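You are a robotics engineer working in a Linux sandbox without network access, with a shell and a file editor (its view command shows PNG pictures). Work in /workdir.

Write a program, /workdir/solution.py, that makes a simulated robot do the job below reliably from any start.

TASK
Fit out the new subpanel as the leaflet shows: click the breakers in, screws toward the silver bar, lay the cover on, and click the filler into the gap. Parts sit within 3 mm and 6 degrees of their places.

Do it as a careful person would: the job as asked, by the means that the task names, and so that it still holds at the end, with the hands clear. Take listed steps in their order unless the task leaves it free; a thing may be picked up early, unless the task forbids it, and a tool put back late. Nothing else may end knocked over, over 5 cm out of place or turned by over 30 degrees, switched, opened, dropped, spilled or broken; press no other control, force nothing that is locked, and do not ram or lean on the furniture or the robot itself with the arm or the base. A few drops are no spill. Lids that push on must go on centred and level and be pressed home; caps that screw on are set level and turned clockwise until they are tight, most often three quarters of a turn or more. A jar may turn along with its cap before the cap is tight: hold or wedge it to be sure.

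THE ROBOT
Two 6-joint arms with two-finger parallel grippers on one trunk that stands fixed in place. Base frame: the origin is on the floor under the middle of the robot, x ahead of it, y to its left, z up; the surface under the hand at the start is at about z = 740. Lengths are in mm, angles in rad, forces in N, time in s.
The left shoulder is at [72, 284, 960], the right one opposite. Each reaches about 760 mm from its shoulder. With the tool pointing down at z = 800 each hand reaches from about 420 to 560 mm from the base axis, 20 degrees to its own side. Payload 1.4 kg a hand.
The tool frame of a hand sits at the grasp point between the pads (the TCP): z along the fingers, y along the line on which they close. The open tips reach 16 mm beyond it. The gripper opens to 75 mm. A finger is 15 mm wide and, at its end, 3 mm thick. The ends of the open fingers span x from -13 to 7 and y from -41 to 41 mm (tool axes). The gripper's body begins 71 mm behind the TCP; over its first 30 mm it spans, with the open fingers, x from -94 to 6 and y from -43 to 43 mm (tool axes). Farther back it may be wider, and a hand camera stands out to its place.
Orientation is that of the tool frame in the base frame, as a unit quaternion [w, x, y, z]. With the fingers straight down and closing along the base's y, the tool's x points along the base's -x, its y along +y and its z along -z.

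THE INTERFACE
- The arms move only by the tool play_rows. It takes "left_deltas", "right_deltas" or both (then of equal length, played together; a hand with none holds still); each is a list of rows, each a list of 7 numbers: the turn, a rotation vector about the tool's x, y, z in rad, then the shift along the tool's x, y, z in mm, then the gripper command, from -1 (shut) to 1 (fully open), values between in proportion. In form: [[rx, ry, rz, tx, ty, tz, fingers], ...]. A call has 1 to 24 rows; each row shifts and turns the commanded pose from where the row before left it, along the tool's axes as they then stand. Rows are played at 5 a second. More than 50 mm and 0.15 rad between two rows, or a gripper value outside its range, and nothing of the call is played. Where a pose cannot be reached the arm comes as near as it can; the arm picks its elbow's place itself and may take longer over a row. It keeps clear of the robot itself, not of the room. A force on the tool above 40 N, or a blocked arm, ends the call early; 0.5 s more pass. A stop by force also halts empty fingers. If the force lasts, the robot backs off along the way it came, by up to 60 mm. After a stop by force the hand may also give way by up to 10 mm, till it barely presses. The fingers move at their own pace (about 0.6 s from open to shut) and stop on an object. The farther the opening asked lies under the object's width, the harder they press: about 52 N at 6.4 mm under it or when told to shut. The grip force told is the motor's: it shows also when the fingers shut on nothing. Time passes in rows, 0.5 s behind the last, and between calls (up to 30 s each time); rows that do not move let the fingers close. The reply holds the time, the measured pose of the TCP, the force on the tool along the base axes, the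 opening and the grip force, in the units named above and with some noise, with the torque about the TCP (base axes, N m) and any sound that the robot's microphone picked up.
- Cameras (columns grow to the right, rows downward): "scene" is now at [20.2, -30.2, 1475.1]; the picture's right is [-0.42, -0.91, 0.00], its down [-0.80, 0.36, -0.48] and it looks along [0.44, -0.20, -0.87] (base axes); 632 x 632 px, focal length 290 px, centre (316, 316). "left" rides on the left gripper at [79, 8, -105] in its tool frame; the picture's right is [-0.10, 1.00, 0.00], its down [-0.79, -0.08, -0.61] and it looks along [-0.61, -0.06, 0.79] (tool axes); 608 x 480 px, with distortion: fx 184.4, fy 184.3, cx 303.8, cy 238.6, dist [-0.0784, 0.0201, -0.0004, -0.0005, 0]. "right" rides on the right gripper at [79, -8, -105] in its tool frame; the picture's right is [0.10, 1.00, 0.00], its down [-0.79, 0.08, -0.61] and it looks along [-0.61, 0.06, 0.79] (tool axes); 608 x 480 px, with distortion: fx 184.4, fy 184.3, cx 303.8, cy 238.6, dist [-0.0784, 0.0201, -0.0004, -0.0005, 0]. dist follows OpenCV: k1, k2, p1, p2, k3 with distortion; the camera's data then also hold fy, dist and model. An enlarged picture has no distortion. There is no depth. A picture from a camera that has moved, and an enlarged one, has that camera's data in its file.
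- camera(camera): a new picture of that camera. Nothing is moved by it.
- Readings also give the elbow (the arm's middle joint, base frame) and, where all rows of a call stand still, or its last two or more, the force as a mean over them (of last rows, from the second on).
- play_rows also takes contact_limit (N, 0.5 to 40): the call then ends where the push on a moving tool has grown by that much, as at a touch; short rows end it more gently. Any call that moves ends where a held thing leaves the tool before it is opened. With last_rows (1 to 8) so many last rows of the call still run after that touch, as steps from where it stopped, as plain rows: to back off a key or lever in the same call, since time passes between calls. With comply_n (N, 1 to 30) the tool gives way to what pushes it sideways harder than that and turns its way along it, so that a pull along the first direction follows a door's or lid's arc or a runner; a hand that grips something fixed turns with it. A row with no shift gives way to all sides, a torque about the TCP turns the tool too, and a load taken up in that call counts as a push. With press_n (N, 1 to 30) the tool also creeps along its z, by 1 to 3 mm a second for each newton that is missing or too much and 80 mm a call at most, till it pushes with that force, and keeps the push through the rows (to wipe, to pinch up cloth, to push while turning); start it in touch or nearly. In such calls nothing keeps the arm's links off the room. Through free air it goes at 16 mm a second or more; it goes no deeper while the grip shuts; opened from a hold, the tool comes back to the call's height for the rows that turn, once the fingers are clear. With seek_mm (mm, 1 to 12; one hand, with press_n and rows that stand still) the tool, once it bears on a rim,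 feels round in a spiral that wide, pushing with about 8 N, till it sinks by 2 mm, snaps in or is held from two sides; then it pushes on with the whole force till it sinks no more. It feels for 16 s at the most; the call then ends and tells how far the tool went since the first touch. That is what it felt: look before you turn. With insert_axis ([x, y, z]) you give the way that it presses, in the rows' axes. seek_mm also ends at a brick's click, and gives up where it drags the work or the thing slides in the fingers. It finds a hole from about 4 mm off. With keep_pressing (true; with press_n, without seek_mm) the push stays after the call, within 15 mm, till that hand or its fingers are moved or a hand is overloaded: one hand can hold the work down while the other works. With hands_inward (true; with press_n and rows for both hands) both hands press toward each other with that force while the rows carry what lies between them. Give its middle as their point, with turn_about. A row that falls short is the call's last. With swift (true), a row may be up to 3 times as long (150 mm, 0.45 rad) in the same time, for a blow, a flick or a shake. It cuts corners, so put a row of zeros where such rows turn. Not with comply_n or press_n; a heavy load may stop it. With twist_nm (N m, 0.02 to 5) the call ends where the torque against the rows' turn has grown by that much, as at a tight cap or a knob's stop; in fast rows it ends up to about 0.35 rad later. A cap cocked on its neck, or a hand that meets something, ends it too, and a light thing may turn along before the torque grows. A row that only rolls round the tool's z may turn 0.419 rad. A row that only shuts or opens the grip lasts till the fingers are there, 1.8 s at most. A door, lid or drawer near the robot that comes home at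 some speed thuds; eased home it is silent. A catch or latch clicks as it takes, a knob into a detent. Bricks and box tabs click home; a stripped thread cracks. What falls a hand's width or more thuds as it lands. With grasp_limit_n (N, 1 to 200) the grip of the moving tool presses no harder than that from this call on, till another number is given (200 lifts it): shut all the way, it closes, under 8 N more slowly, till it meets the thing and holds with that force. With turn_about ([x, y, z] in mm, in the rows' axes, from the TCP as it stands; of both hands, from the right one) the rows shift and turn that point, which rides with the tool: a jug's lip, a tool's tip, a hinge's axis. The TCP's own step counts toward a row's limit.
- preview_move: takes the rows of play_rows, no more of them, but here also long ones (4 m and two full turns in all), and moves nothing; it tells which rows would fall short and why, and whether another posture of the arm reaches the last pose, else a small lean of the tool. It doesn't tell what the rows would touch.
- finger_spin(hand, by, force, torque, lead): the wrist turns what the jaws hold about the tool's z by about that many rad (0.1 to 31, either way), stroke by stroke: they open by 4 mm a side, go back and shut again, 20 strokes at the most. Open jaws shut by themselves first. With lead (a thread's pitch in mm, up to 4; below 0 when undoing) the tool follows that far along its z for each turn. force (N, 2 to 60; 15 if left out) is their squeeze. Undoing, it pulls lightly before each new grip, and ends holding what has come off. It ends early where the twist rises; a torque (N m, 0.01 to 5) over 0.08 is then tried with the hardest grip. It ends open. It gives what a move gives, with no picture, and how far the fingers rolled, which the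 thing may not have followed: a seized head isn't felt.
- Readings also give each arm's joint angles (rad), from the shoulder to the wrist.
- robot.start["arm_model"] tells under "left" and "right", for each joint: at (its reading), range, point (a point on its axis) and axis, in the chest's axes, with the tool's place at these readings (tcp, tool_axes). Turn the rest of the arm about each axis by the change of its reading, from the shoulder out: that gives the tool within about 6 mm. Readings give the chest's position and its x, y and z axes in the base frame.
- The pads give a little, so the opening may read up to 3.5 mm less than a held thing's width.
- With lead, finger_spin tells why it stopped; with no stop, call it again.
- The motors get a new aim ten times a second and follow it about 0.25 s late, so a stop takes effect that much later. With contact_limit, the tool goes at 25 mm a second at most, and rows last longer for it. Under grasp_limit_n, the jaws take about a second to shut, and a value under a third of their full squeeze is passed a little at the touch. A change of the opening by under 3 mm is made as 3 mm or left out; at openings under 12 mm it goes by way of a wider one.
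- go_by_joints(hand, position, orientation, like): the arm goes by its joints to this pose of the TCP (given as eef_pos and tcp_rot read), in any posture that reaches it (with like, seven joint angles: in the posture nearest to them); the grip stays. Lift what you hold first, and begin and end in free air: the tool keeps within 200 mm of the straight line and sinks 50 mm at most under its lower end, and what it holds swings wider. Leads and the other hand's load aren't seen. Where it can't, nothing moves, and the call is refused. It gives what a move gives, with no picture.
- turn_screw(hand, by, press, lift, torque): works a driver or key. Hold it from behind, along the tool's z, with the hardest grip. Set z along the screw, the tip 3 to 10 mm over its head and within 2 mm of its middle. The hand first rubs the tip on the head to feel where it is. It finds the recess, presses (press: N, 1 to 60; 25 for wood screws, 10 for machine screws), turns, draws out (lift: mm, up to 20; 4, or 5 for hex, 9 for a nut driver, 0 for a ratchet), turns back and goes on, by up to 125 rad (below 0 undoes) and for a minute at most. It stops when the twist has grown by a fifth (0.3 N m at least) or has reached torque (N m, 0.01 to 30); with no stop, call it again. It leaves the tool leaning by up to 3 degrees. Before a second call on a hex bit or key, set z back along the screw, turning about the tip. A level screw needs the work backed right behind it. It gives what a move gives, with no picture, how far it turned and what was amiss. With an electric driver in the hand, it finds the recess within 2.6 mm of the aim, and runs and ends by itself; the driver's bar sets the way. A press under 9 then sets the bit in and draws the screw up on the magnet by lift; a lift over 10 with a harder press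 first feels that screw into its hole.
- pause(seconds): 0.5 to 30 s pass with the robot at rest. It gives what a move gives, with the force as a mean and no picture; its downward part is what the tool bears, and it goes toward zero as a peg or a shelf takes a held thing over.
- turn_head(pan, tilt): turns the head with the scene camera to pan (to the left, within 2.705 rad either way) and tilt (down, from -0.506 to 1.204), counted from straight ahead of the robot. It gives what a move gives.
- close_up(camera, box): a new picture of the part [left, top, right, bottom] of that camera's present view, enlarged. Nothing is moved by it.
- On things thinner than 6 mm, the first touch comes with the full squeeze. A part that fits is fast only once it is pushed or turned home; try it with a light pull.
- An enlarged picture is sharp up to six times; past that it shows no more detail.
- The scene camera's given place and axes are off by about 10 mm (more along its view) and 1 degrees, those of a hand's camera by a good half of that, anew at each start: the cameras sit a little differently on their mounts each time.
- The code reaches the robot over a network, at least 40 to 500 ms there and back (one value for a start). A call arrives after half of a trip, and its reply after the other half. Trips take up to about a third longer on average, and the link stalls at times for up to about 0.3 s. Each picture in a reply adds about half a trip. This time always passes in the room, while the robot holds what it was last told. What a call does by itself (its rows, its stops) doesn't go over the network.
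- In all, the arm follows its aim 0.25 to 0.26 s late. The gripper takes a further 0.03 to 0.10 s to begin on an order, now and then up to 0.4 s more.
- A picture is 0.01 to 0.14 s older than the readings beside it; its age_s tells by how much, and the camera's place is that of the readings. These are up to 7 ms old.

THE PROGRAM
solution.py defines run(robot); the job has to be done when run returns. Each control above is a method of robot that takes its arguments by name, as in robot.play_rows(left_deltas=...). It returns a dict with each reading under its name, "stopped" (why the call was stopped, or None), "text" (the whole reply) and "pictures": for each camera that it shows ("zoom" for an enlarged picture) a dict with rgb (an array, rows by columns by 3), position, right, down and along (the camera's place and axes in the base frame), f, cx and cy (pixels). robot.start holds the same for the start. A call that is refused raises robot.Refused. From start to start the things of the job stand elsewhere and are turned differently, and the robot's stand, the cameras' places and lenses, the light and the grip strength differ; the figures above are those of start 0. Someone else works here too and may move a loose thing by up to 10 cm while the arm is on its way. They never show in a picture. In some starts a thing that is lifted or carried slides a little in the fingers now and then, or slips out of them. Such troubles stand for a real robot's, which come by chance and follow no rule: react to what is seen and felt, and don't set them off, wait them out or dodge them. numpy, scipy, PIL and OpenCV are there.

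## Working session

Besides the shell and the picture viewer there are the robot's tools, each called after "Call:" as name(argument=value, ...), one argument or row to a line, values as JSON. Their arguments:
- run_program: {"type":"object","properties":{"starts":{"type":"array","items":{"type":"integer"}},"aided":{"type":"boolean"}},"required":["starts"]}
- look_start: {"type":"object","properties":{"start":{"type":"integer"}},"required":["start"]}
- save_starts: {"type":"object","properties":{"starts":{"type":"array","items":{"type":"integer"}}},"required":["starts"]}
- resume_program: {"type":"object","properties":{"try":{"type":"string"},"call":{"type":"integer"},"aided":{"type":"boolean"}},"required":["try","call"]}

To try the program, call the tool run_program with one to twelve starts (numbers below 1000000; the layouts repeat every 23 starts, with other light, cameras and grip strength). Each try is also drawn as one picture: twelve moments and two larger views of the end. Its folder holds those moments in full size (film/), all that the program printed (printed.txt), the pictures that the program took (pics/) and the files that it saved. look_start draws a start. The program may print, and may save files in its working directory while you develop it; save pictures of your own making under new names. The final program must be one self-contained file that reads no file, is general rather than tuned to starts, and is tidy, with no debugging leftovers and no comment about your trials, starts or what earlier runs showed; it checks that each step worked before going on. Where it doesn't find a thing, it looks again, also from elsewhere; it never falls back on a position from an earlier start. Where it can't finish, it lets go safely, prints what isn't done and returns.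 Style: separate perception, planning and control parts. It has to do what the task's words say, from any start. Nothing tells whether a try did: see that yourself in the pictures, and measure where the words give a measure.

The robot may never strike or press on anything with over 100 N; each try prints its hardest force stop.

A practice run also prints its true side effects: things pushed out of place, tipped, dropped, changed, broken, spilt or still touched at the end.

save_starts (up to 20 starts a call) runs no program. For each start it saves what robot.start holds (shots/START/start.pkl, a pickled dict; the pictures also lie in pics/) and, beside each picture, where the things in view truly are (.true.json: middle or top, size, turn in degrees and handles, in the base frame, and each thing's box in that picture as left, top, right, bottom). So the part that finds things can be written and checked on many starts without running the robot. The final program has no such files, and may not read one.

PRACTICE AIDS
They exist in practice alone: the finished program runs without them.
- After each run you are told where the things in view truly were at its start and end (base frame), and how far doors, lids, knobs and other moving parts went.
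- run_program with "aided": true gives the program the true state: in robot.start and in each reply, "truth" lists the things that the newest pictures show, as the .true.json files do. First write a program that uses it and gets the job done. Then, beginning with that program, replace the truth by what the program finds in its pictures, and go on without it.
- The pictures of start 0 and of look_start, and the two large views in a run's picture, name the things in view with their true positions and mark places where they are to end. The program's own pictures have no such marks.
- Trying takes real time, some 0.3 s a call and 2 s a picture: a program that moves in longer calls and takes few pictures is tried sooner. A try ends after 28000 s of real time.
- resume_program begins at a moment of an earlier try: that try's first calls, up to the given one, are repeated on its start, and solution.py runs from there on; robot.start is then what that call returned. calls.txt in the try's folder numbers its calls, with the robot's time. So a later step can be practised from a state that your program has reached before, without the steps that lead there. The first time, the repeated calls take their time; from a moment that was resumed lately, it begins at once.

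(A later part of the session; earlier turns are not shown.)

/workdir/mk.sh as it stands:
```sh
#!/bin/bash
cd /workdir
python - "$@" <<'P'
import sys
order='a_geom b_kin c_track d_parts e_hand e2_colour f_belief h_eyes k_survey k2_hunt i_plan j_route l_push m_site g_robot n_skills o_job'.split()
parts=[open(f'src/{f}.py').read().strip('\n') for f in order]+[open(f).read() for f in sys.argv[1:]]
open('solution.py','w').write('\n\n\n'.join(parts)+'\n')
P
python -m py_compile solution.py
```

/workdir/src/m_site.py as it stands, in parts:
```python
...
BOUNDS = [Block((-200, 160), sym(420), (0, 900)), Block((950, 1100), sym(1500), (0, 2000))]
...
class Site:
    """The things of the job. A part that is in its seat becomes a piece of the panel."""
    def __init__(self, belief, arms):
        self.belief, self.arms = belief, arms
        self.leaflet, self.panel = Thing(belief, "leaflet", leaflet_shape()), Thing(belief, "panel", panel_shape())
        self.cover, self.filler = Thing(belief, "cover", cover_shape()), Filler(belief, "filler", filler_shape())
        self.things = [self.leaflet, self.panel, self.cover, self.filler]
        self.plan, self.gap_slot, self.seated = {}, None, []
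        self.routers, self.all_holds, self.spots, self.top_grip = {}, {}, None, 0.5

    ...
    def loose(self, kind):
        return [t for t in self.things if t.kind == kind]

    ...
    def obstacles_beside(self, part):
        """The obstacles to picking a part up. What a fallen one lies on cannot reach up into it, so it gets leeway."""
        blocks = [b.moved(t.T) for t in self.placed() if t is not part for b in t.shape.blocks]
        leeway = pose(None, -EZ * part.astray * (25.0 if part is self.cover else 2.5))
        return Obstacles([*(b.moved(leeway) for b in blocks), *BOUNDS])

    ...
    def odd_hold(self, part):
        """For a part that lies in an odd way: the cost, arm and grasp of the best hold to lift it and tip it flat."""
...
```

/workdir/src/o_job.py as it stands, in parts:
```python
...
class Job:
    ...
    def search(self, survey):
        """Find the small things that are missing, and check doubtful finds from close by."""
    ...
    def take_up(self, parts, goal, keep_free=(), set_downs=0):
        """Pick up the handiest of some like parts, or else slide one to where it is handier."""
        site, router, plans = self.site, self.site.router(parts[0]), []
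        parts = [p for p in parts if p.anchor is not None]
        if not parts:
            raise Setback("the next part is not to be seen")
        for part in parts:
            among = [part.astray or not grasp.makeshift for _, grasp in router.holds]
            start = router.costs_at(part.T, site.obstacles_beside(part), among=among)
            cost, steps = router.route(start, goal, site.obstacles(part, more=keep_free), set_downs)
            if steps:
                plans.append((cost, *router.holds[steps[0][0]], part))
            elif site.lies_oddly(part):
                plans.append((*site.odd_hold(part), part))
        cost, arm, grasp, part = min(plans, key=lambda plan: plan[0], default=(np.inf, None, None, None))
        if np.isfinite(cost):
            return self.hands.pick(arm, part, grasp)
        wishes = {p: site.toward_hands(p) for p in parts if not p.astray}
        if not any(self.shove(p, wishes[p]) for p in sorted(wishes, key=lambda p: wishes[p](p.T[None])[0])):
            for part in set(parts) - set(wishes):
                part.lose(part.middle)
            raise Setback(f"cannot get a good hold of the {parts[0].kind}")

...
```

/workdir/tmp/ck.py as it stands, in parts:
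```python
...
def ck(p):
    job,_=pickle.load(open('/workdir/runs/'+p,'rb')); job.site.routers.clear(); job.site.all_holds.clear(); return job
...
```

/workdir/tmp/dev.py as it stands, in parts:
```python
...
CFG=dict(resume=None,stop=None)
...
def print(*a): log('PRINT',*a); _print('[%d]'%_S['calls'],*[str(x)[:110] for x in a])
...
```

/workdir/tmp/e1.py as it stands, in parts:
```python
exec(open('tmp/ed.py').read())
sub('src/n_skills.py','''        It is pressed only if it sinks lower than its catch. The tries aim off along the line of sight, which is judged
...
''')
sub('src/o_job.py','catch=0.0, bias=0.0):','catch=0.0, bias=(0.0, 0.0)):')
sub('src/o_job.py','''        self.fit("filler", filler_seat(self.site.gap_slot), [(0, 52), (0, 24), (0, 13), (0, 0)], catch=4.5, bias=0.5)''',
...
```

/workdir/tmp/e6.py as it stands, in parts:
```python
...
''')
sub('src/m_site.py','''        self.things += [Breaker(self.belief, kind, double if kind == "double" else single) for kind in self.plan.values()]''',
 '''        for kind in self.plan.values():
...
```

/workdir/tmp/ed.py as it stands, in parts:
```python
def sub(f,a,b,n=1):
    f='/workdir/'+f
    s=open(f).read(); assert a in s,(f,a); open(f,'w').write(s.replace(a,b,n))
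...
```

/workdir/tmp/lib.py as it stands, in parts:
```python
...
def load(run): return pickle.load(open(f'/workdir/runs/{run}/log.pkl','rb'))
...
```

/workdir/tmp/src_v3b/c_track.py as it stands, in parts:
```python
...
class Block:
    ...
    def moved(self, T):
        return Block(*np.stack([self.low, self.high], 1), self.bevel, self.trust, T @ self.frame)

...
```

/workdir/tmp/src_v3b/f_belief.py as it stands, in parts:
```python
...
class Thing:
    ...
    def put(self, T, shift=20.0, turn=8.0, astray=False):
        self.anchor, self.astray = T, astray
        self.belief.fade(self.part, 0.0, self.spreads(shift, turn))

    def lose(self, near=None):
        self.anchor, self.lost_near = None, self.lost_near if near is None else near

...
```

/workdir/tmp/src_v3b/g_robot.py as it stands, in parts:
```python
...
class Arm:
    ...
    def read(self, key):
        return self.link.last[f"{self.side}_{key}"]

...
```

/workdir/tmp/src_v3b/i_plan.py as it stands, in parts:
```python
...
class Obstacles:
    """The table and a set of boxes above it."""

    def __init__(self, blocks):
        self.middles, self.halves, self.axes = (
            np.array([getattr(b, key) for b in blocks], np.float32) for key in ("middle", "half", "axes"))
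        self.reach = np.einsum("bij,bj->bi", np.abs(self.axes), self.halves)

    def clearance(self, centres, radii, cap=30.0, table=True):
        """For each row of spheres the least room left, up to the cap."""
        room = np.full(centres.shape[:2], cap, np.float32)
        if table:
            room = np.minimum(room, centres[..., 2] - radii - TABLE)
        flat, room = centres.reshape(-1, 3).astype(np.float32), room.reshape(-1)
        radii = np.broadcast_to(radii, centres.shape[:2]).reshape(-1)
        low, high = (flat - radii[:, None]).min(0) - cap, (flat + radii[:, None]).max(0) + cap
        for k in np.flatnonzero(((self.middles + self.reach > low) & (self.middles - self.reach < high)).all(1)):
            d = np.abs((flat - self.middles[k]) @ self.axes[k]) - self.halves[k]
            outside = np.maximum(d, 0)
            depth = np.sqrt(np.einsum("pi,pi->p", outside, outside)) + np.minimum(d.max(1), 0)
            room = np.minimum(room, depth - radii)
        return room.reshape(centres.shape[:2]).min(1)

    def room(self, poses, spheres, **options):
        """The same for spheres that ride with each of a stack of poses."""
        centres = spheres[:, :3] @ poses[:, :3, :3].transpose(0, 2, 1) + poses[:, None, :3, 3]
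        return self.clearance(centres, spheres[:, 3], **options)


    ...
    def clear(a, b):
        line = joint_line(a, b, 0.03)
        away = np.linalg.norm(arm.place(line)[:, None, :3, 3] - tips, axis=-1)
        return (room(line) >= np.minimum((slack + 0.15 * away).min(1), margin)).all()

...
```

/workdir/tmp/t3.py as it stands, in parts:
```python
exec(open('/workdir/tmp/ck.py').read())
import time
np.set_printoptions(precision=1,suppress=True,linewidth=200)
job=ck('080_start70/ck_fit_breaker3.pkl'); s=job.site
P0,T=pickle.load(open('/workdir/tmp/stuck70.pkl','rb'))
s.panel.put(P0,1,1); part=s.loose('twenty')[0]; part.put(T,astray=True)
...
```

```bash
cd /workdir && python - <<'P'
exec(open('tmp/ed.py').read())
sub('src/i_plan.py','''    """The table and a set of boxes above it."""

    def __init__(self, blocks):
        self.middles, self.halves, self.axes = (
            np.array([getattr(b, key) for b in blocks], np.float32) for key in ("middle", "half", "axes"))
''','''    """The table and a set of boxes above it, which may be pared down on all sides."""

    def __init__(self, blocks, pared=0.0):
        self.middles, self.halves, self.axes = (
            np.array([getattr(b, key) for b in blocks], np.float32) for key in ("middle", "half", "axes"))
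        self.halves -= pared
''')
sub('src/m_site.py','''        return Obstacles([*(b.moved(leeway) for b in blocks), *BOUNDS])''','''        return Obstacles([*(b.moved(leeway) for b in blocks), *BOUNDS], self.graze.get(part, 0.0) * part.astray)

    def allow_graze(self, part):
        """Let the fingers come closer to what is round a fallen part, and in the end brush along it."""
        self.graze[part] = min(self.graze.get(part, 0.0) + 2.0, 6.0)''')
sub('src/m_site.py','''        self.routers, self.all_holds, self.spots, self.top_grip = {}, {}, None, 0.5''','''        self.routers, self.all_holds, self.graze, self.spots, self.top_grip = {}, {}, {}, None, 0.5''')
sub('src/o_job.py','''            for part in set(parts) - set(wishes):
                part.lose(part.middle)''','''            for part in set(parts) - set(wishes):
                site.allow_graze(part)
                part.lose(part.middle)''')
P
echo "Site.graze={}" >> tmp/ck.py
cat > tmp/t4.py <<'P'
exec(open('/workdir/tmp/ck.py').read())
import time
np.set_printoptions(precision=1,suppress=True,linewidth=200)
job=ck('080_start70/ck_fit_breaker3.pkl'); s=job.site
P0,T=pickle.load(open('/workdir/tmp/stuck70.pkl','rb'))
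s.panel.put(P0,1,1); part=s.loose('twenty')[0]; part.put(T,astray=True)
for k in range(4):
    t0=time.time(); c,a,g=s.odd_hold(part)
    print(s.graze.get(part),c,a and a.side,g and ((part.T@g.T)[:3,2],g.width,g.area),time.time()-t0)
    s.allow_graze(part)
P
python tmp/t4.py; cat runs/078_start70/printed.txt; ls runs/078_start70 runs/080_start70/*.pkl; grep -n "left the tool" runs/078_start70/calls.txt | cut -c1-200; sed -n 1,3p runs/078_start70/calls.txt | cut -c1-200; cat src/f_belief.py | sed -n 40,134p
```

```text
None inf None None 0.7401525974273682
2.0 3.8131408548507886 right (array([ 0.6, -0.1, -0.8]), np.float64(52.0), np.int64(152)) 0.5229606628417969
4.0 2.588447766171614 right (array([ 0.6, -0.1, -0.8]), np.float64(52.0), np.int64(152)) 0.5068349838256836
6.0 1.8850787501081574 right (array([ 0.6, -0.1, -0.8]), np.float64(52.0), np.int64(152)) 0.6765482425689697
Setback: the panel is not where it was
Setback: the twenty slipped out of the fingers
Setback: the fifteen slipped out of the fingers
Setback: the twenty slipped out of the fingers
Setback: cannot get a good hold of the twenty
Setback: cannot get a good hold of the twenty
Setback: cannot get a good hold of the twenty
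Setback: cannot get a good hold of the twenty
Setback: cannot get a good hold of the twenty
Setback: cannot get a good hold of the twenty
Setback: cannot get a good hold of the twenty
Setback: cannot get a good hold of the twenty
Setback: cannot get a good hold of the twenty
Setback: cannot get a good hold of the twenty
Setback: cannot get a good hold of the twenty
Setback: cannot get a good hold of the twenty
Setback: cannot get a good hold of the twenty
Setback: cannot get a good hold of the twenty
Setback: cannot get a good hold of the twenty
Setback: cannot get a good hold of the twenty
Setback: cannot get a good hold of the twenty
Setback: cannot get a good hold of the twenty
Setback: cannot get a good hold of the twenty
Setback: cannot get a good hold of the twenty
Setback: cannot get a good hold of the twenty
Setback: cannot get a good hold of the twenty
Setback: cannot get a good hold of the twenty
Setback: cannot get a good hold of the twenty
Setback: cannot get a good hold of the twenty
Setback: cannot get a good hold of the twenty
Setback: cannot get a good hold of the twenty
Not done, still to go in: the double breaker in slot 1, the twenty breaker in slot 3, the cover, the filler.
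runs/080_start70/ck_choose_order.pkl
runs/080_start70/ck_clear_hands.pkl
runs/080_start70/ck_fit_breaker1.5.pkl
runs/080_start70/ck_fit_breaker10.pkl
runs/080_start70/ck_fit_breaker3.pkl
runs/080_start70/ck_fit_breaker4.pkl
runs/080_start70/ck_fit_breaker5.pkl
runs/080_start70/ck_fit_breaker6.pkl
runs/080_start70/ck_fit_breaker8.pkl
runs/080_start70/ck_fit_breaker9.pkl
runs/080_start70/ck_fit_filler.pkl
runs/080_start70/ck_lay_cover.pkl
runs/080_start70/ck_make_panel_handy.pkl
runs/080_start70/ck_prepare.pkl

runs/078_start70:
calls.txt
film
film.png
pics
printed.txt
solution.py
1 3.3 s play_rows
2 6.3 s play_rows
3 7.2 s play_rows
    """Something that rests level on the table, or lies astray in any pose. Its place is unknown until it is put."""

    def __init__(self, belief, kind, shape):
        self.belief, self.kind, self.shape = belief, kind, shape
        self.part, self.anchor, self.lost_near, self.astray = belief.add(np.zeros(6)), None, None, False

    def spreads(self, shift, turn):
        return np.repeat([shift, np.radians(turn)], 3) * (1 if self.astray else np.array([1, 1, 0, 0, 0, 1]))

    def put(self, T, shift=20.0, turn=8.0, astray=False):
        self.anchor, self.astray = T, astray
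        self.belief.fade(self.part, 0.0, self.spreads(shift, turn))

    def lose(self, near=None):
        self.anchor, self.lost_near = None, self.lost_near if near is None else near

    def loosen(self, shift, turn):
        self.belief.cov[self.part, self.part] += self.spreads(shift, turn) ** 2

    @property
    def T(self):
        return nudged(self.anchor, self.belief.mean[self.part], apply(self.anchor, self.shape.middle))

    @property
    def middle(self):
        return apply(self.T, self.shape.middle)

    @property
    def corners(self):
        return apply(self.T, self.shape.corners)

    def forget(self):
        """Drop what was learnt by reconsider and examine."""

    def reconsider(self, view, fit, solids):
        """Change over to a look-alike pose if that suits the pictures better. Gives whether it did."""
        return False

    def examine(self, view, solids):
        """Learn from a picture what its outline does not tell."""


class Filler(Thing):
    """It is so small and dark that only a close view tells on which of its sides it lies."""

    def reconsider(self, view, fit, solids):
        if self.astray or np.linalg.norm(self.middle - view.T[:3, 3]) > 550:
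            return False
        maps, best = EdgeMaps(view, 3), (fit.quality + fit.found + 0.03, self.T)
        for R, turn in itertools.product(FILLER_RESTS, (-90, 90)):
            T = resting(self.shape, rot_z(heading(self.T[:3, 1]) + turn) @ R, self.middle)
            for _, start in maps.best_shifts(self.shape, [fit.T @ inv(self.T) @ T], 45, solids):
                other = fit_shape(view, self.shape, start, freedom(5, (1, 1, 3)), (8, 4, 3), solids)
                best = max(best, (other.quality + other.found, T), key=lambda entry: entry[0])
        if best[1][2, :3] @ self.T[2, :3] > 0.95:
            return False
        self.put(best[1], 6, 4)
        return True


def best_twin(view, shape, T, solids, level=True):
    """Of the turns that leave a breaker's body in place but not its nose, the one that fits best, and its score."""
    body, lowest = shape.blocks[0], lambda P: apply(P, shape.corners)[:, 2].min()
    turns = [rot_x(180)] + ([rot_y(90), rot_y(-90)] if body.half[0] > 20 else [])
    twins = [pose(R, body.middle - R @ body.middle) for R in turns]
    return max([(twin, fit_shape(view, shape, T @ twin, freedom(1, 1), (4, 3), solids).score) for twin in twins
                if not level or lowest(T @ twin) > lowest(T) - 3], key=lambda entry: entry[1], default=(None, 0.0))


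class Breaker(Thing):
    """Its colours tell its kind. Its two ends look alike but for the toggle, which sits nearer to the screw."""

    def __init__(self, belief, kind, shape):
        super().__init__(belief, kind, shape)
        self.forget()

    def forget(self):
        self.sure_of_nose, self.sure_of_ends, self.misfits = 0.02, 0.0, dict.fromkeys(COLOURS, 0.0)

    def reconsider(self, view, fit, solids):
        twin, score = best_twin(view, self.shape, fit.T, solids, not self.astray)
        self.sure_of_nose = min(self.sure_of_nose + fit.score - score, 0.4)
        if self.sure_of_nose >= 0:
            return False
        self.anchor = self.anchor @ twin
        self.forget()
        return True

    def examine(self, view, solids):
        self.sure_of_ends += read_toggle(view, self.shape, self.T, solids)[1]
        if self.sure_of_ends < 0:
            self.anchor, self.sure_of_ends = self.anchor @ HALF_TURN, -self.sure_of_ends
        if not self.astray:
            for kind, misfit in colour_misfits(view, self.shape, self.T, solids).items():
                self.misfits[kind] += misfit
```

```bash
cd /workdir && grep turn_head runs/078_start70/calls.txt | awk '{printf "%s(%s) ",$1,$2}'; tail -1 runs/078_start70/calls.txt; grep STEP runs/080_start70/log.txt | tr '\n' ';' | cut -c1-900
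```

```text
7(14.0) 137(220.1) 255(389.3) 344(501.6) 474(672.0) 568(817.8) 628(896.8) 722(1015.8) 784(1103.0) 878(1220.1) 962(1339.4) 982(1391.7) 1002(1445.3) 1021(1493.0) 1041(1542.2) 1060(1591.4) 1078(1638.6) 1096(1684.7) 1115(1731.6) 1135(1779.3) 1153(1823.2) 1172(1870.7) 1192(1923.2) 1211(1976.3) 1229(2027.6) 1249(2080.3) 1269(2134.6) 1287(2187.2) 1306(2239.5) 1326(2294.2) 1345(2344.2) 1363(2391.7) 1383(2440.4) 1402(2487.7) 1419(2529.2) 1438(2575.1) 1458(2623.6) 1476 2667.1 s play_rows
[0 0] STEP prepare real 0;[37 64] STEP make_panel_handy real 55;[154 238] STEP choose_order real 151;[154 238] STEP fit_breaker10 real 153;[272 386] STEP secure real 251;[272 386] STEP fit_breaker9 real 251;[368 504] STEP secure real 329;[368 504] STEP fit_breaker8 real 329;[560 721] STEP secure real 484;[615 790] STEP fit_breaker6 real 529;[734 932] STEP secure real 615;[734 932] STEP fit_breaker5 real 615;[896 1145] STEP secure real 739;[896 1145] STEP fit_breaker4 real 739;[1015 1294] STEP secure real 834;[1015 1294] STEP fit_breaker3 real 834;[1138 1454] STEP secure real 931;[1138 1454] STEP fit_breaker1.5 real 931;[1272 1620] STEP secure real 1034;[1272 1620] STEP lay_cover real 1035;[1437 1829] STEP fit_filler real 1174;[1580 1990] STEP secure real 1303;[1580 1990] STEP clear_hands real 1303;
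```

```bash
cd /workdir && cat > tmp/cfg70.py <<'P'
Site.graze={}
_run=Job.run
def run_(self):
    s=self.site
    P0,T=pickle.load(open('/workdir/tmp/stuck70.pkl','rb'))
    for t in (s.cover,s.filler,*s.loose('double')): t.lose(); t.lost_near=None
    s.panel.put(P0,6,3); s.loose('twenty')[0].put(T,6,5,astray=True)
    s.all_holds.clear(); self.hands.parked.clear(); self.stale=True; self.panel_judged=P0
    _run(self)
Job.run=run_
CFG['resume']='080_start70/ck_fit_breaker3.pkl'
CFG['stop']='lay_cover'
P
./mk.sh tmp/dev.py tmp/cfg70.py
```

```text
(no output)
```

Call:
resume_program(
  try="078_start70",
  call=982,
)

```text
start 70: the program ran to its end; ended at 1845 s after 320 calls; force stops 0; side effects: none; picture: runs/081_start70/film.png
truly, at the start (base frame, mm): new subpanel middle [586.0, -29.0, 774.0], turned 82.0 degrees; subpanel cover middle [743.0, 353.0, 750.0], turned -62.0 degrees; double breaker middle [358.0, 256.0, 765.0], turned -146.0 degrees; twenty amp breaker middle [486.0, 331.0, 752.0], turned 6.0 degrees; fifteen amp breaker middle [595.0, -497.0, 752.0], turned -126.0 degrees; ground fault breaker middle [414.0, 144.0, 752.0], turned -69.0 degrees; twenty amp breaker middle [378.0, 43.0, 752.0], turned 12.0 degrees; fifteen amp breaker middle [382.0, -92.0, 752.0], turned -11.0 degrees; fifteen amp breaker middle [456.0, -258.0, 752.0], turned 47.0 degrees; twenty amp breaker middle [405.0, -441.0, 752.0], turned 7.0 degrees; filler plate middle [557.0, -359.0, 750.0], turned 75.0 degrees
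truly, at the end (base frame, mm): new subpanel middle [551.0, -38.0, 774.0], turned 86.0 degrees; subpanel cover middle [743.0, 353.0, 750.0], turned -62.0 degrees; double breaker middle [530.0, -139.0, 794.0], turned 86.0 degrees; twenty amp breaker middle [543.0, 77.0, 794.0], turned 86.0 degrees; fifteen amp breaker middle [542.0, 52.0, 794.0], turned 86.0 degrees; ground fault breaker middle [535.0, -50.0, 794.0], turned 86.0 degrees; twenty amp breaker middle [532.0, -100.0, 794.0], turned 86.0 degrees; fifteen amp breaker middle [540.0, 26.0, 794.0], turned 86.0 degrees; fifteen amp breaker middle [534.0, -75.0, 794.0], turned 86.0 degrees; twenty amp breaker middle [537.0, -24.0, 794.0], turned 86.0 degrees; filler plate middle [557.0, -359.0, 750.0], turned 75.0 degrees; leaflet middle [844.0, -103.0, 873.0], turned -85.0 degrees
[1026] Setback: cannot get a good hold of the twenty
[1042] Setback: cannot get a good hold of the twenty
```

```bash
cd /workdir; grep -v "bear\|feel" runs/081_start70/log.txt | cut -c1-190 | head -70
```

```text
[1015 1392] STEP fit_breaker3 real 723
[1026 1396]     look head leaflet #0 sc 0.96 least 0.96 merit 0.96 moved [ 0.1 -0.1 -0.1] 0.2deg   
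[1026 1396]     look head panel #0 sc 0.71 least 0.71 merit 0.70 moved [5.3 2.6 0.2] 0.4deg   
[1026 1396]     look head twenty #0 sc 0.89 least 0.89 merit 0.89 moved [ 6.5  2.3 -2.4] 1.9deg sure 1.8 0.40  
[1026 1396]     look head cover #0 sc 0.64 least 0.64 merit 0.64 moved [-0.2 -0.1 -0.1] 0.1deg   
[1026 1396]     look head double #0 sc 0.80 least 0.80 merit 0.80 moved [-0.1 -0.1 -0. ] 0.0deg sure 0.2 0.21  
[1026 1396]     look head filler #0 sc 0.81 least 0.81 merit 0.81 moved [-0.  -0.1 -0. ] 0.4deg   
[1026 1396]   survey [('lea', [877, -101]), ('pan', [556, -36]), ('cov', [752, 359]), ('fil', [561, -358]), ('dou', [362, 259]), ('twe', [507, -140])]
[1026 1396] PRINT Setback: cannot get a good hold of the twenty
[1035 1406]     look head leaflet #0 sc 0.96 least 0.96 merit 0.96 moved [ 0.   0.  -0.1] 0.2deg   
[1035 1406]     look head panel #0 sc 0.66 least 0.66 merit 0.66 moved [-0.  -0.   0.2] 0.4deg   
[1035 1406]     look head cover #0 sc 0.64 least 0.64 merit 0.64 moved [ 0.1  0.  -0.1] 0.1deg   
[1035 1406]     look head filler #0 sc 0.80 least 0.80 merit 0.80 moved [ 0.   0.1 -0. ] 0.1deg   
[1035 1406]     look head double #0 sc 0.79 least 0.79 merit 0.79 moved [-0.  0. -0.] 0.0deg sure 0.5 0.39  
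[1035 1406]   look_for_fallen twenty [ 507.4 -140.1  778.2]
[1037 1406]     hunt #1 11s [ 501. -146.] T:[497.  12. 794.] t0 | 1.43 [ 510. -141.  775.] t92 | 1.37 [ 503. -138.  785.] t91 | 1.28 [ 496. -136.  796.] t91
[1041 1438]     look right panel #2 sc 0.68 least 0.68 merit 0.68 moved [-0.8  0.1 -1.8] 0.2deg   T:[-46.  34.] tilt0 
[1042 1438]     choose True [ 509.9 -140.5  774.6] t92 True
[1042 1438]     look head twenty #9 sc 0.84 least 0.84 merit 0.84 moved [ 2.4 -0.8 -3.6] 0.5deg sure 0.5 0.27  
[1042 1438]     look right twenty #10 sc 0.70 least 0.70 merit 0.66 moved [-5.9  1.5  8.5] 1.7deg sure 1.1 0.40 col t0.5 f6.6 g6.0 d7.4  T:[-10. 152.] tilt0 
[1042 1438]   survey [('lea', [877, -101]), ('pan', [556, -36]), ('cov', [752, 359]), ('fil', [561, -358]), ('dou', [362, 259]), ('twe', [507, -140])]
[1042 1438] PRINT Setback: cannot get a good hold of the twenty
[1044 1445]     path end error 8.1 mm 0.3 deg right [ 466.3 -180.3  984.3] [ 322.  -511.9  992.9] [ 327.7 -514.3  987.5] 12 [-0.68, 0.28, 1.46, 1.24, 1.58, 0.02] []
[1055 1450]     look head leaflet #10 sc 0.96 least 0.96 merit 0.96 moved [ 0.  -0.  -0.1] 0.2deg   
[1055 1450]     look head panel #10 sc 0.66 least 0.66 merit 0.66 moved [-0.   0.   0.2] 0.4deg   
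[1055 1450]     look head cover #10 sc 0.64 least 0.64 merit 0.64 moved [-0.   0.  -0.1] 0.1deg   
[1055 1450]     look head filler #10 sc 0.81 least 0.81 merit 0.81 moved [ 0. -0. -0.] 0.1deg   
[1055 1450]     look head double #10 sc 0.80 least 0.80 merit 0.80 moved [ 0. -0. -0.] 0.0deg sure 0.7 0.40  
[1055 1450]   look_for_fallen twenty [ 506.9 -139.8  779.1]
[1057 1450]     hunt #11 10s [ 501. -140.] T:[497.  12. 794.] t0 | 1.38 [ 509. -141.  775.] t90 | 1.25 [ 500. -137.  789.] t90 | 1.21 [ 491. -134.  802.] t91
[1061 1480]     look right panel #12 sc 0.68 least 0.68 merit 0.65 moved [-1.4  2.3 -0.2] 0.5deg   T:[-46.  33.] tilt0 
[1062 1480]     choose True [ 509.4 -140.7  775.3] t90 True
[1062 1480]     look head twenty #19 sc 0.79 least 0.79 merit 0.79 moved [ 1.4 -0.4 -2. ] 0.4deg sure 0.6 0.20  
[1062 1480]     look right twenty #20 sc 0.67 least 0.67 merit 0.64 moved [-4.4  1.5  6.5] 1.7deg sure 1.1 0.37 col t0.3 f6.5 g5.7 d7.2  T:[-10. 152.] tilt0 
[1062 1480]   survey [('lea', [878, -101]), ('pan', [556, -35]), ('cov', [752, 359]), ('fil', [561, -358]), ('dou', [362, 259]), ('twe', [507, -140])]
[1062 1480]   pick right twenty H/152 [ 506.6 -139.7  779.7]
[1064 1485]     look right twenty #21 sc 0.81 least 0.81 merit 0.81 moved [ 0.8  2.3 -2.9] 0.6deg sure 1.4 0.40 col t0.1 f6.8 g5.3 d7.5  T:[-10. 150.] tilt0 
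[1067 1487]     look right twenty #22 sc 0.91 least 0.91 merit 0.91 moved [ 0.  -1.3  0.5] 0.5deg sure 1.4 0.40 col t0.0 f1.9 g1.7 d2.0  T:[-10. 151.] tilt0 
[1075 1496]     opening 0 -> 52.1 [3.1, -0.4, 3.3]
[1077 1498]     inhand #23 sc 0.89 least 0.89 merit 0.85 moved [-1.1  0.6  1.3] 3.2deg off nominal [-0.1 -0.1  1.7] [ 1.8 -0.8  2.6] 
[1078 1500]   set_down right [ 405.  -383.9  754.5] [ 1.  0. -0.]
[1081 1506]     inhand #24 sc 0.61 least 0.61 merit 0.61 moved [-0.2 -0.4 -0.1] 0.2deg off nominal [-0.1  0.3  1.6] [ 1.9 -0.9  2.7] 
[1090 1516]     opening 65 -> 64.9 [0.4, 0.1, 0.8]
[1091 1518]   look_near [ 408.6 -385.7  750.2]
[1094 1522]     look right twenty #25 sc 0.58 least 0.58 merit 0.58 moved [ 0.3  0.1 -1.3] 0.2deg sure 0.4 0.23 col t0.3 f5.8 g5.5 d6.8  T:[ 87. 399.] tilt0 
[1096 1527]     look right twenty #26 sc 0.50 least 0.50 merit 0.50 moved [-0.2 -0.2 -0.1] 0.2deg sure 0.4 0.40  T:[ 87. 399.] tilt0 FAILED
[1108 1534]     look head leaflet #26 sc 0.96 least 0.96 merit 0.96 moved [ 0.  -0.  -0.1] 0.2deg   
[1108 1534]     look head panel #26 sc 0.72 least 0.72 merit 0.71 moved [-0.2 -0.3  0.3] 0.3deg   
[1108 1534]     look head cover #26 sc 0.64 least 0.64 merit 0.64 moved [-0.  -0.  -0.1] 0.1deg   
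[1108 1534]     look head filler #26 sc 0.80 least 0.80 merit 0.80 moved [-0. -0. -0.] 0.1deg   
[1108 1534]     look head double #26 sc 0.79 least 0.79 merit 0.79 moved [ 0.  0. -0.] 0.0deg sure 0.9 0.40  
[1108 1534]     look head twenty #26 sc 0.72 least 0.72 merit 0.72 moved [-0.1  0.1 -0. ] 0.1deg sure 0.4 0.30  
[1112 1546]     look right twenty #27 sc 0.51 least 0.51 merit 0.51 moved [-0.1  0.5 -0.1] 0.2deg sure 0.4 0.40  T:[ 86. 399.] tilt0 FAILED
[1112 1546]   look_for_fallen twenty [ 408.6 -385.7  750.2]
[1117 1552]     hunt #28 13s [ 409. -374.] T:[497.  12. 794.] t0 | 1.72 [ 412. -388.  751.] t91 | 1.34 [ 404. -378.  764.] t90 | 1.32 [ 400. -375.  770.] t99
[1121 1571]     look right panel #29 sc 0.65 least 0.65 merit 0.65 moved [-2.3  0.7 -0.4] 0.3deg   T:[-46.  34.] tilt0 
[1122 1571]     choose True [ 412.1 -387.5  752.6] t90 False
[1122 1571]     look head twenty #36 sc 0.73 least 0.73 merit 0.73 moved [-0.9  1.   0. ] 0.3deg sure 0.5 0.27  
[1122 1571]     look right twenty #37 sc 0.51 least 0.51 merit 0.51 moved [-0.  -0.2 -0.2] 0.1deg sure 0.9 0.40 col t0.4 f5.7 g5.3 d6.7  T:[ 86. 399.] tilt0 
[1122 1571]   survey [('lea', [877, -101]), ('pan', [556, -36]), ('cov', [752, 359]), ('fil', [561, -358]), ('dou', [362, 259]), ('twe', [411, -387])]
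[1122 1571]   pick right twenty N+45/171 [ 411.2 -386.6  752.6]
[1125 1579]     look right twenty #38 sc 0.61 least 0.61 merit 0.61 moved [-1.  -5.3 -2.1] 0.5deg sure 1.3 0.40 col t0.9 f6.6 g6.3 d7.5  T:[ 87. 403.] tilt0 
[1128 1582]     look right twenty #39 sc 0.64 least 0.64 merit 0.62 moved [ 0.6  2.1 -0. ] 1.1deg sure 1.7 0.40 col t0.0 f6.3 g4.8 d7.2  T:[ 86. 401.] tilt0 
[1134 1589]     opening 0 -> 41.2 [1.2, -1.2, -0.2]
[1136 1590]     inhand #40 sc 0.75 least 0.75 merit 0.74 moved [0.1 0.1 0.4] 1.4deg off nominal [ 0.5 -0.1  0.2] [-0.9 -0.6 -0.8] 
[1136 1590]   set_down right [ 360.  -383.9  777.5] [0. 0. 1.]
[1141 1598]     inhand #41 sc 0.66 least 0.66 merit 0.66 moved [ 0.  0. -0.] 0.1deg off nominal [ 0.5 -0.1  0.2] [-0.9 -0.7 -0.7] 
[1151 1608]     opening 58 -> 58.3 [-0.5, 1.5, 3.6]
[1153 1610]     look right twenty #42 sc 0.69 least 0.69 merit 0.68 moved [ 5.9 -0.7  2.3] 1.7deg sure 2.0 0.40 col t1.4 f5.8 g6.5 d6.5  T:[133. 399.] tilt0 
[1153 1610]   pick right twenty N-24/139 [ 363.7 -387.4  777.5]
```

```bash
cd /workdir && ./mk.sh && wc -l solution.py && awk 'length>120{print FILENAME": "FNR}' solution.py; python -m pyflakes solution.py 2>&1 | head; grep -n "truth\|open(\|pickle\|imwrite" solution.py | head; python - <<'P'
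import ast,re,collections
src=open('/workdir/solution.py').read(); t=ast.parse(src)
words=collections.Counter(re.findall(r'[A-Za-z_]\w*',src))
for n in ast.walk(t):
    if isinstance(n,(ast.FunctionDef,ast.ClassDef)) and words[n.name]<2: print('unused',n.name)
    if isinstance(n,ast.Assign):
        for x in ast.walk(n):
            if isinstance(x,ast.Name) and isinstance(x.ctx,ast.Store) and words[x.id]<2: print('unused var',x.id,x.lineno)
            if isinstance(x,ast.Attribute) and isinstance(x.ctx,ast.Store) and words[x.attr]<2: print('unused attr',x.attr,x.lineno)
P
cp solution.py tmp/final_v4.py; diff tmp/final_v3.py solution.py; grep  "install\|pressed\|PRINT\|STEP\|  ! " runs/081_start70/log.txt | cut -c1-150
```

```text
2996 solution.py
python3.13: No module named pyflakes
1446c1446
<     """The table and a set of boxes above it."""
---
>     """The table and a set of boxes above it, which may be pared down on all sides."""
1448c1448
<     def __init__(self, blocks):
---
>     def __init__(self, blocks, pared=0.0):
1450a1451
>         self.halves -= pared
1597c1598
<         grasps.append(Grasp(body, 2, approach, flip, anchor, end * EY, [nose, toggle], margin=3.0))
---
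>         grasps.append(Grasp(body, 2, approach, flip, anchor, end * EY, [nose, toggle], margin=4.5))
1909c1910
<         self.routers, self.all_holds, self.spots, self.top_grip = {}, {}, None, 0.5
---
>         self.routers, self.all_holds, self.graze, self.spots, self.top_grip = {}, {}, {}, None, 0.5
1967c1968,1972
<         return Obstacles([*(b.moved(leeway) for b in blocks), *BOUNDS])
---
>         return Obstacles([*(b.moved(leeway) for b in blocks), *BOUNDS], self.graze.get(part, 0.0) * part.astray)
> 
>     def allow_graze(self, part):
>         """Let the fingers come closer to what is round a fallen part, and in the end brush along it."""
>         self.graze[part] = min(self.graze.get(part, 0.0) + 2.0, 6.0)
2034a2040,2045
>     def seat_costs(self, part, seat, obstacles, lift):
>         """The cost of each hold for putting a part into a seat. One that is far off its middle presses it askew."""
>         router = self.router(part)
>         askew = [0.25 * max(abs(grasp.T[0, 3]) - 8, 0) for _, grasp in router.holds]
>         return router.costs_at(self.panel.T @ seat, obstacles, lift) + askew
> 
2052c2063
<                 part, T = self.loose(self.plan[slot])[0], self.panel.T @ breaker_seat(slot)
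---
>                 part, seat = self.loose(self.plan[slot])[0], breaker_seat(slot)
2054,2055c2065,2066
<                 total += min(self.router(part).costs_at(T, obstacles, 80).min(), 9)
<                 before = before + [b.moved(T) for b in part.shape.blocks]
---
>                 total += min(self.seat_costs(part, seat, obstacles, 80).min(), 9)
>                 before = before + [b.moved(self.panel.T @ seat) for b in part.shape.blocks]
2304a2316
>         """Make up what is left to a pose, but do not lean on a thing in the way. Gives whether the way was free."""
2309a2322,2325
>             short = (self.pose() - T)[:3, 3]
>             if np.linalg.norm(short) > max(0.6 * distance, 2.5) and unit(short) @ self.read("force") > 10:
>                 return False
>         return True
2436,2437c2452
<         arm.settle(tool(16), 1.0, 1.0)
<         if arm.follow([tool()], 5, contact_limit=20):
---
>         if not arm.settle(tool(16), 1.0, 1.0) or arm.follow([tool()], 5, contact_limit=20) or not arm.settle(tool()):
2439d2453
<         arm.settle(tool())
2462c2476
<             grasp.penalty += 0.3
---
>             grasp.penalty += 0.5
2580c2594
<         """Push down till the count of clicks that hold is no longer what it was, then take the push away."""
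---
>         """Push down till one more click holds or things come apart, then take the push away."""
2582c2596
<             if self.link.clicks != clicks:
---
>             if not clicks - 1 <= self.link.clicks <= clicks:
2604a2619,2620
>         # The filler's handle is so small that one vain push may turn it in the fingers.
>         pushes = 1 if part is self.site.filler else 2
2606c2622
<             before, offset = self.link.clicks, nearer * bias + aim * unit(nearer) * [1.2, 2.5]
---
>             before, offset, pressed = self.link.clicks, nearer * bias + aim * unit(nearer) * [1.2, 2.5], False
2609c2625
<                 pressed = catch and left < catch
---
>                 pressed = bool(catch and left < catch)
2621,2625c2637,2643
<                 if arm.load is not None and height() < stages[0][1] - 5:
<                     arm.shift((stages[0][1] - height()) * EZ, 8)
<             if pressed and part is self.site.filler:
<                 break  # Its handle is so small that a push may have turned it in the fingers.
<         arm.grasp.penalty += 1.0
---
>                 if arm.load is not None:
>                     arm.grasp.penalty += 0.7 if pressed else 0.2
>                     if height() < stages[0][1] - 5:
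>                         arm.shift((stages[0][1] - height()) * EZ, 8)
>             pushes -= pressed
>             if not pushes:
>                 break
2853a2872
>                 site.allow_graze(part)
2867c2886
<             goal = router.costs_at(target, site.obstacles(*fallen), 80 if isinstance(parts[0], Breaker) else 55)
---
>             goal = site.seat_costs(parts[0], seat, site.obstacles(*fallen), 80 if isinstance(parts[0], Breaker) else 55)
2906,2907c2925
<         router = self.site.router(part)
<         costs = router.costs_at(self.site.panel.T @ seat, self.site.obstacles_round(seat))
---
>         costs = self.site.seat_costs(part, seat, self.site.obstacles_round(seat), 25)
2909c2927
<             self.hands.press_again(*router.holds[costs.argmin()], seat)
---
>             self.hands.press_again(*self.site.router(part).holds[costs.argmin()], seat)
[1015 1392] STEP fit_breaker3 real 723
[1026 1396] PRINT Setback: cannot get a good hold of the twenty
[1042 1438] PRINT Setback: cannot get a good hold of the twenty
[1167 1634]   install right twenty N-24/139
[1199 1667]    ! right None ['heard: snap'] [2.5, 0.7, 18.1] 41.6
[1201 1669]     pressed 7 [-4.4 -1.7 -1.4] [ 0.3 -0.2 -0.6] F [-6.6, -0.6, -0.3]
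[1203 1673] STEP secure real 993
[1203 1673] STEP fit_breaker1.5 real 993
[1288 1797]   install right double N-24/179
[1329 1837]    ! right None ['heard: snap'] [0.5, 2.8, 33.4] 41.8
[1333 1841]     pressed 8 [-2.3  0.1 -1.9] [ 0.6  1.6 -0. ] F [-13.0, -1.0, 0.0]
[1335 1845] STEP secure real 1129
[1335 1845] STEP lay_cover real 1129
```

```bash
cd /workdir && python - <<'P'
import glob,re,collections
import numpy as np
S=collections.defaultdict(list);D=collections.defaultdict(list)
for f in sorted(glob.glob('runs/*/log.txt')):
    st=int(f.split('start')[1].split('/')[0]); run=int(f.split('/')[1][:3])
    if run<40: continue
    kind=None
    for l in open(f):
        if ' install ' in l: kind=l.split('install')[1].split()[1]; g=l.split()[-1]
        elif 'press_again' in l: kind=None
        elif "heard: snap" in l and kind:
            m=re.search(r"\] \[([-\d.]+), ([-\d.]+), ([-\d.]+)\]",l)
            if m and float(m[3])>8:
                if kind=='double': D[st].append((float(m[3]),g))
                elif kind!='filler': S[st].append(float(m[3]))
for st in sorted(D): print(st,'single %.1f'%np.median(S[st] or [0]),D[st])
P
```

```text
5 single 16.8 [(12.6, 'N+0/148')]
11 single 16.1 [(15.1, 'N+58/130')]
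16 single 16.2 [(16.5, 'N-24/179')]
17 single 15.2 [(20.3, 'N+58/130')]
19 single 15.9 [(16.1, 'N-35/227')]
23 single 16.5 [(13.9, 'N+0/148'), (11.8, 'N+0/148')]
24 single 14.9 [(13.7, 'N+58/130')]
25 single 13.4 [(17.8, 'N+12/120')]
26 single 14.8 [(16.4, 'N-24/179')]
27 single 16.1 [(20.9, 'N-12/119')]
28 single 15.6 [(21.8, 'N+0/148'), (22.5, 'N+0/148')]
29 single 14.1 [(17.5, 'N+0/148')]
30 single 15.8 [(19.1, 'N-45/115')]
31 single 13.1 [(12.4, 'N+0/148')]
32 single 16.1 [(11.8, 'N+45/204')]
33 single 14.4 [(18.0, 'N+0/148'), (18.1, 'N+0/148')]
34 single 14.3 [(23.3, 'N+58/130')]
49 single 15.9 [(19.7, 'N-24/179')]
52 single 13.3 [(19.0, 'N+0/148')]
55 single 16.2 [(13.7, 'N-12/119')]
70 single 18.0 [(25.3, 'N-35/227'), (33.4, 'N-24/179')]
74 single 13.9 [(18.7, 'N+0/148')]
```

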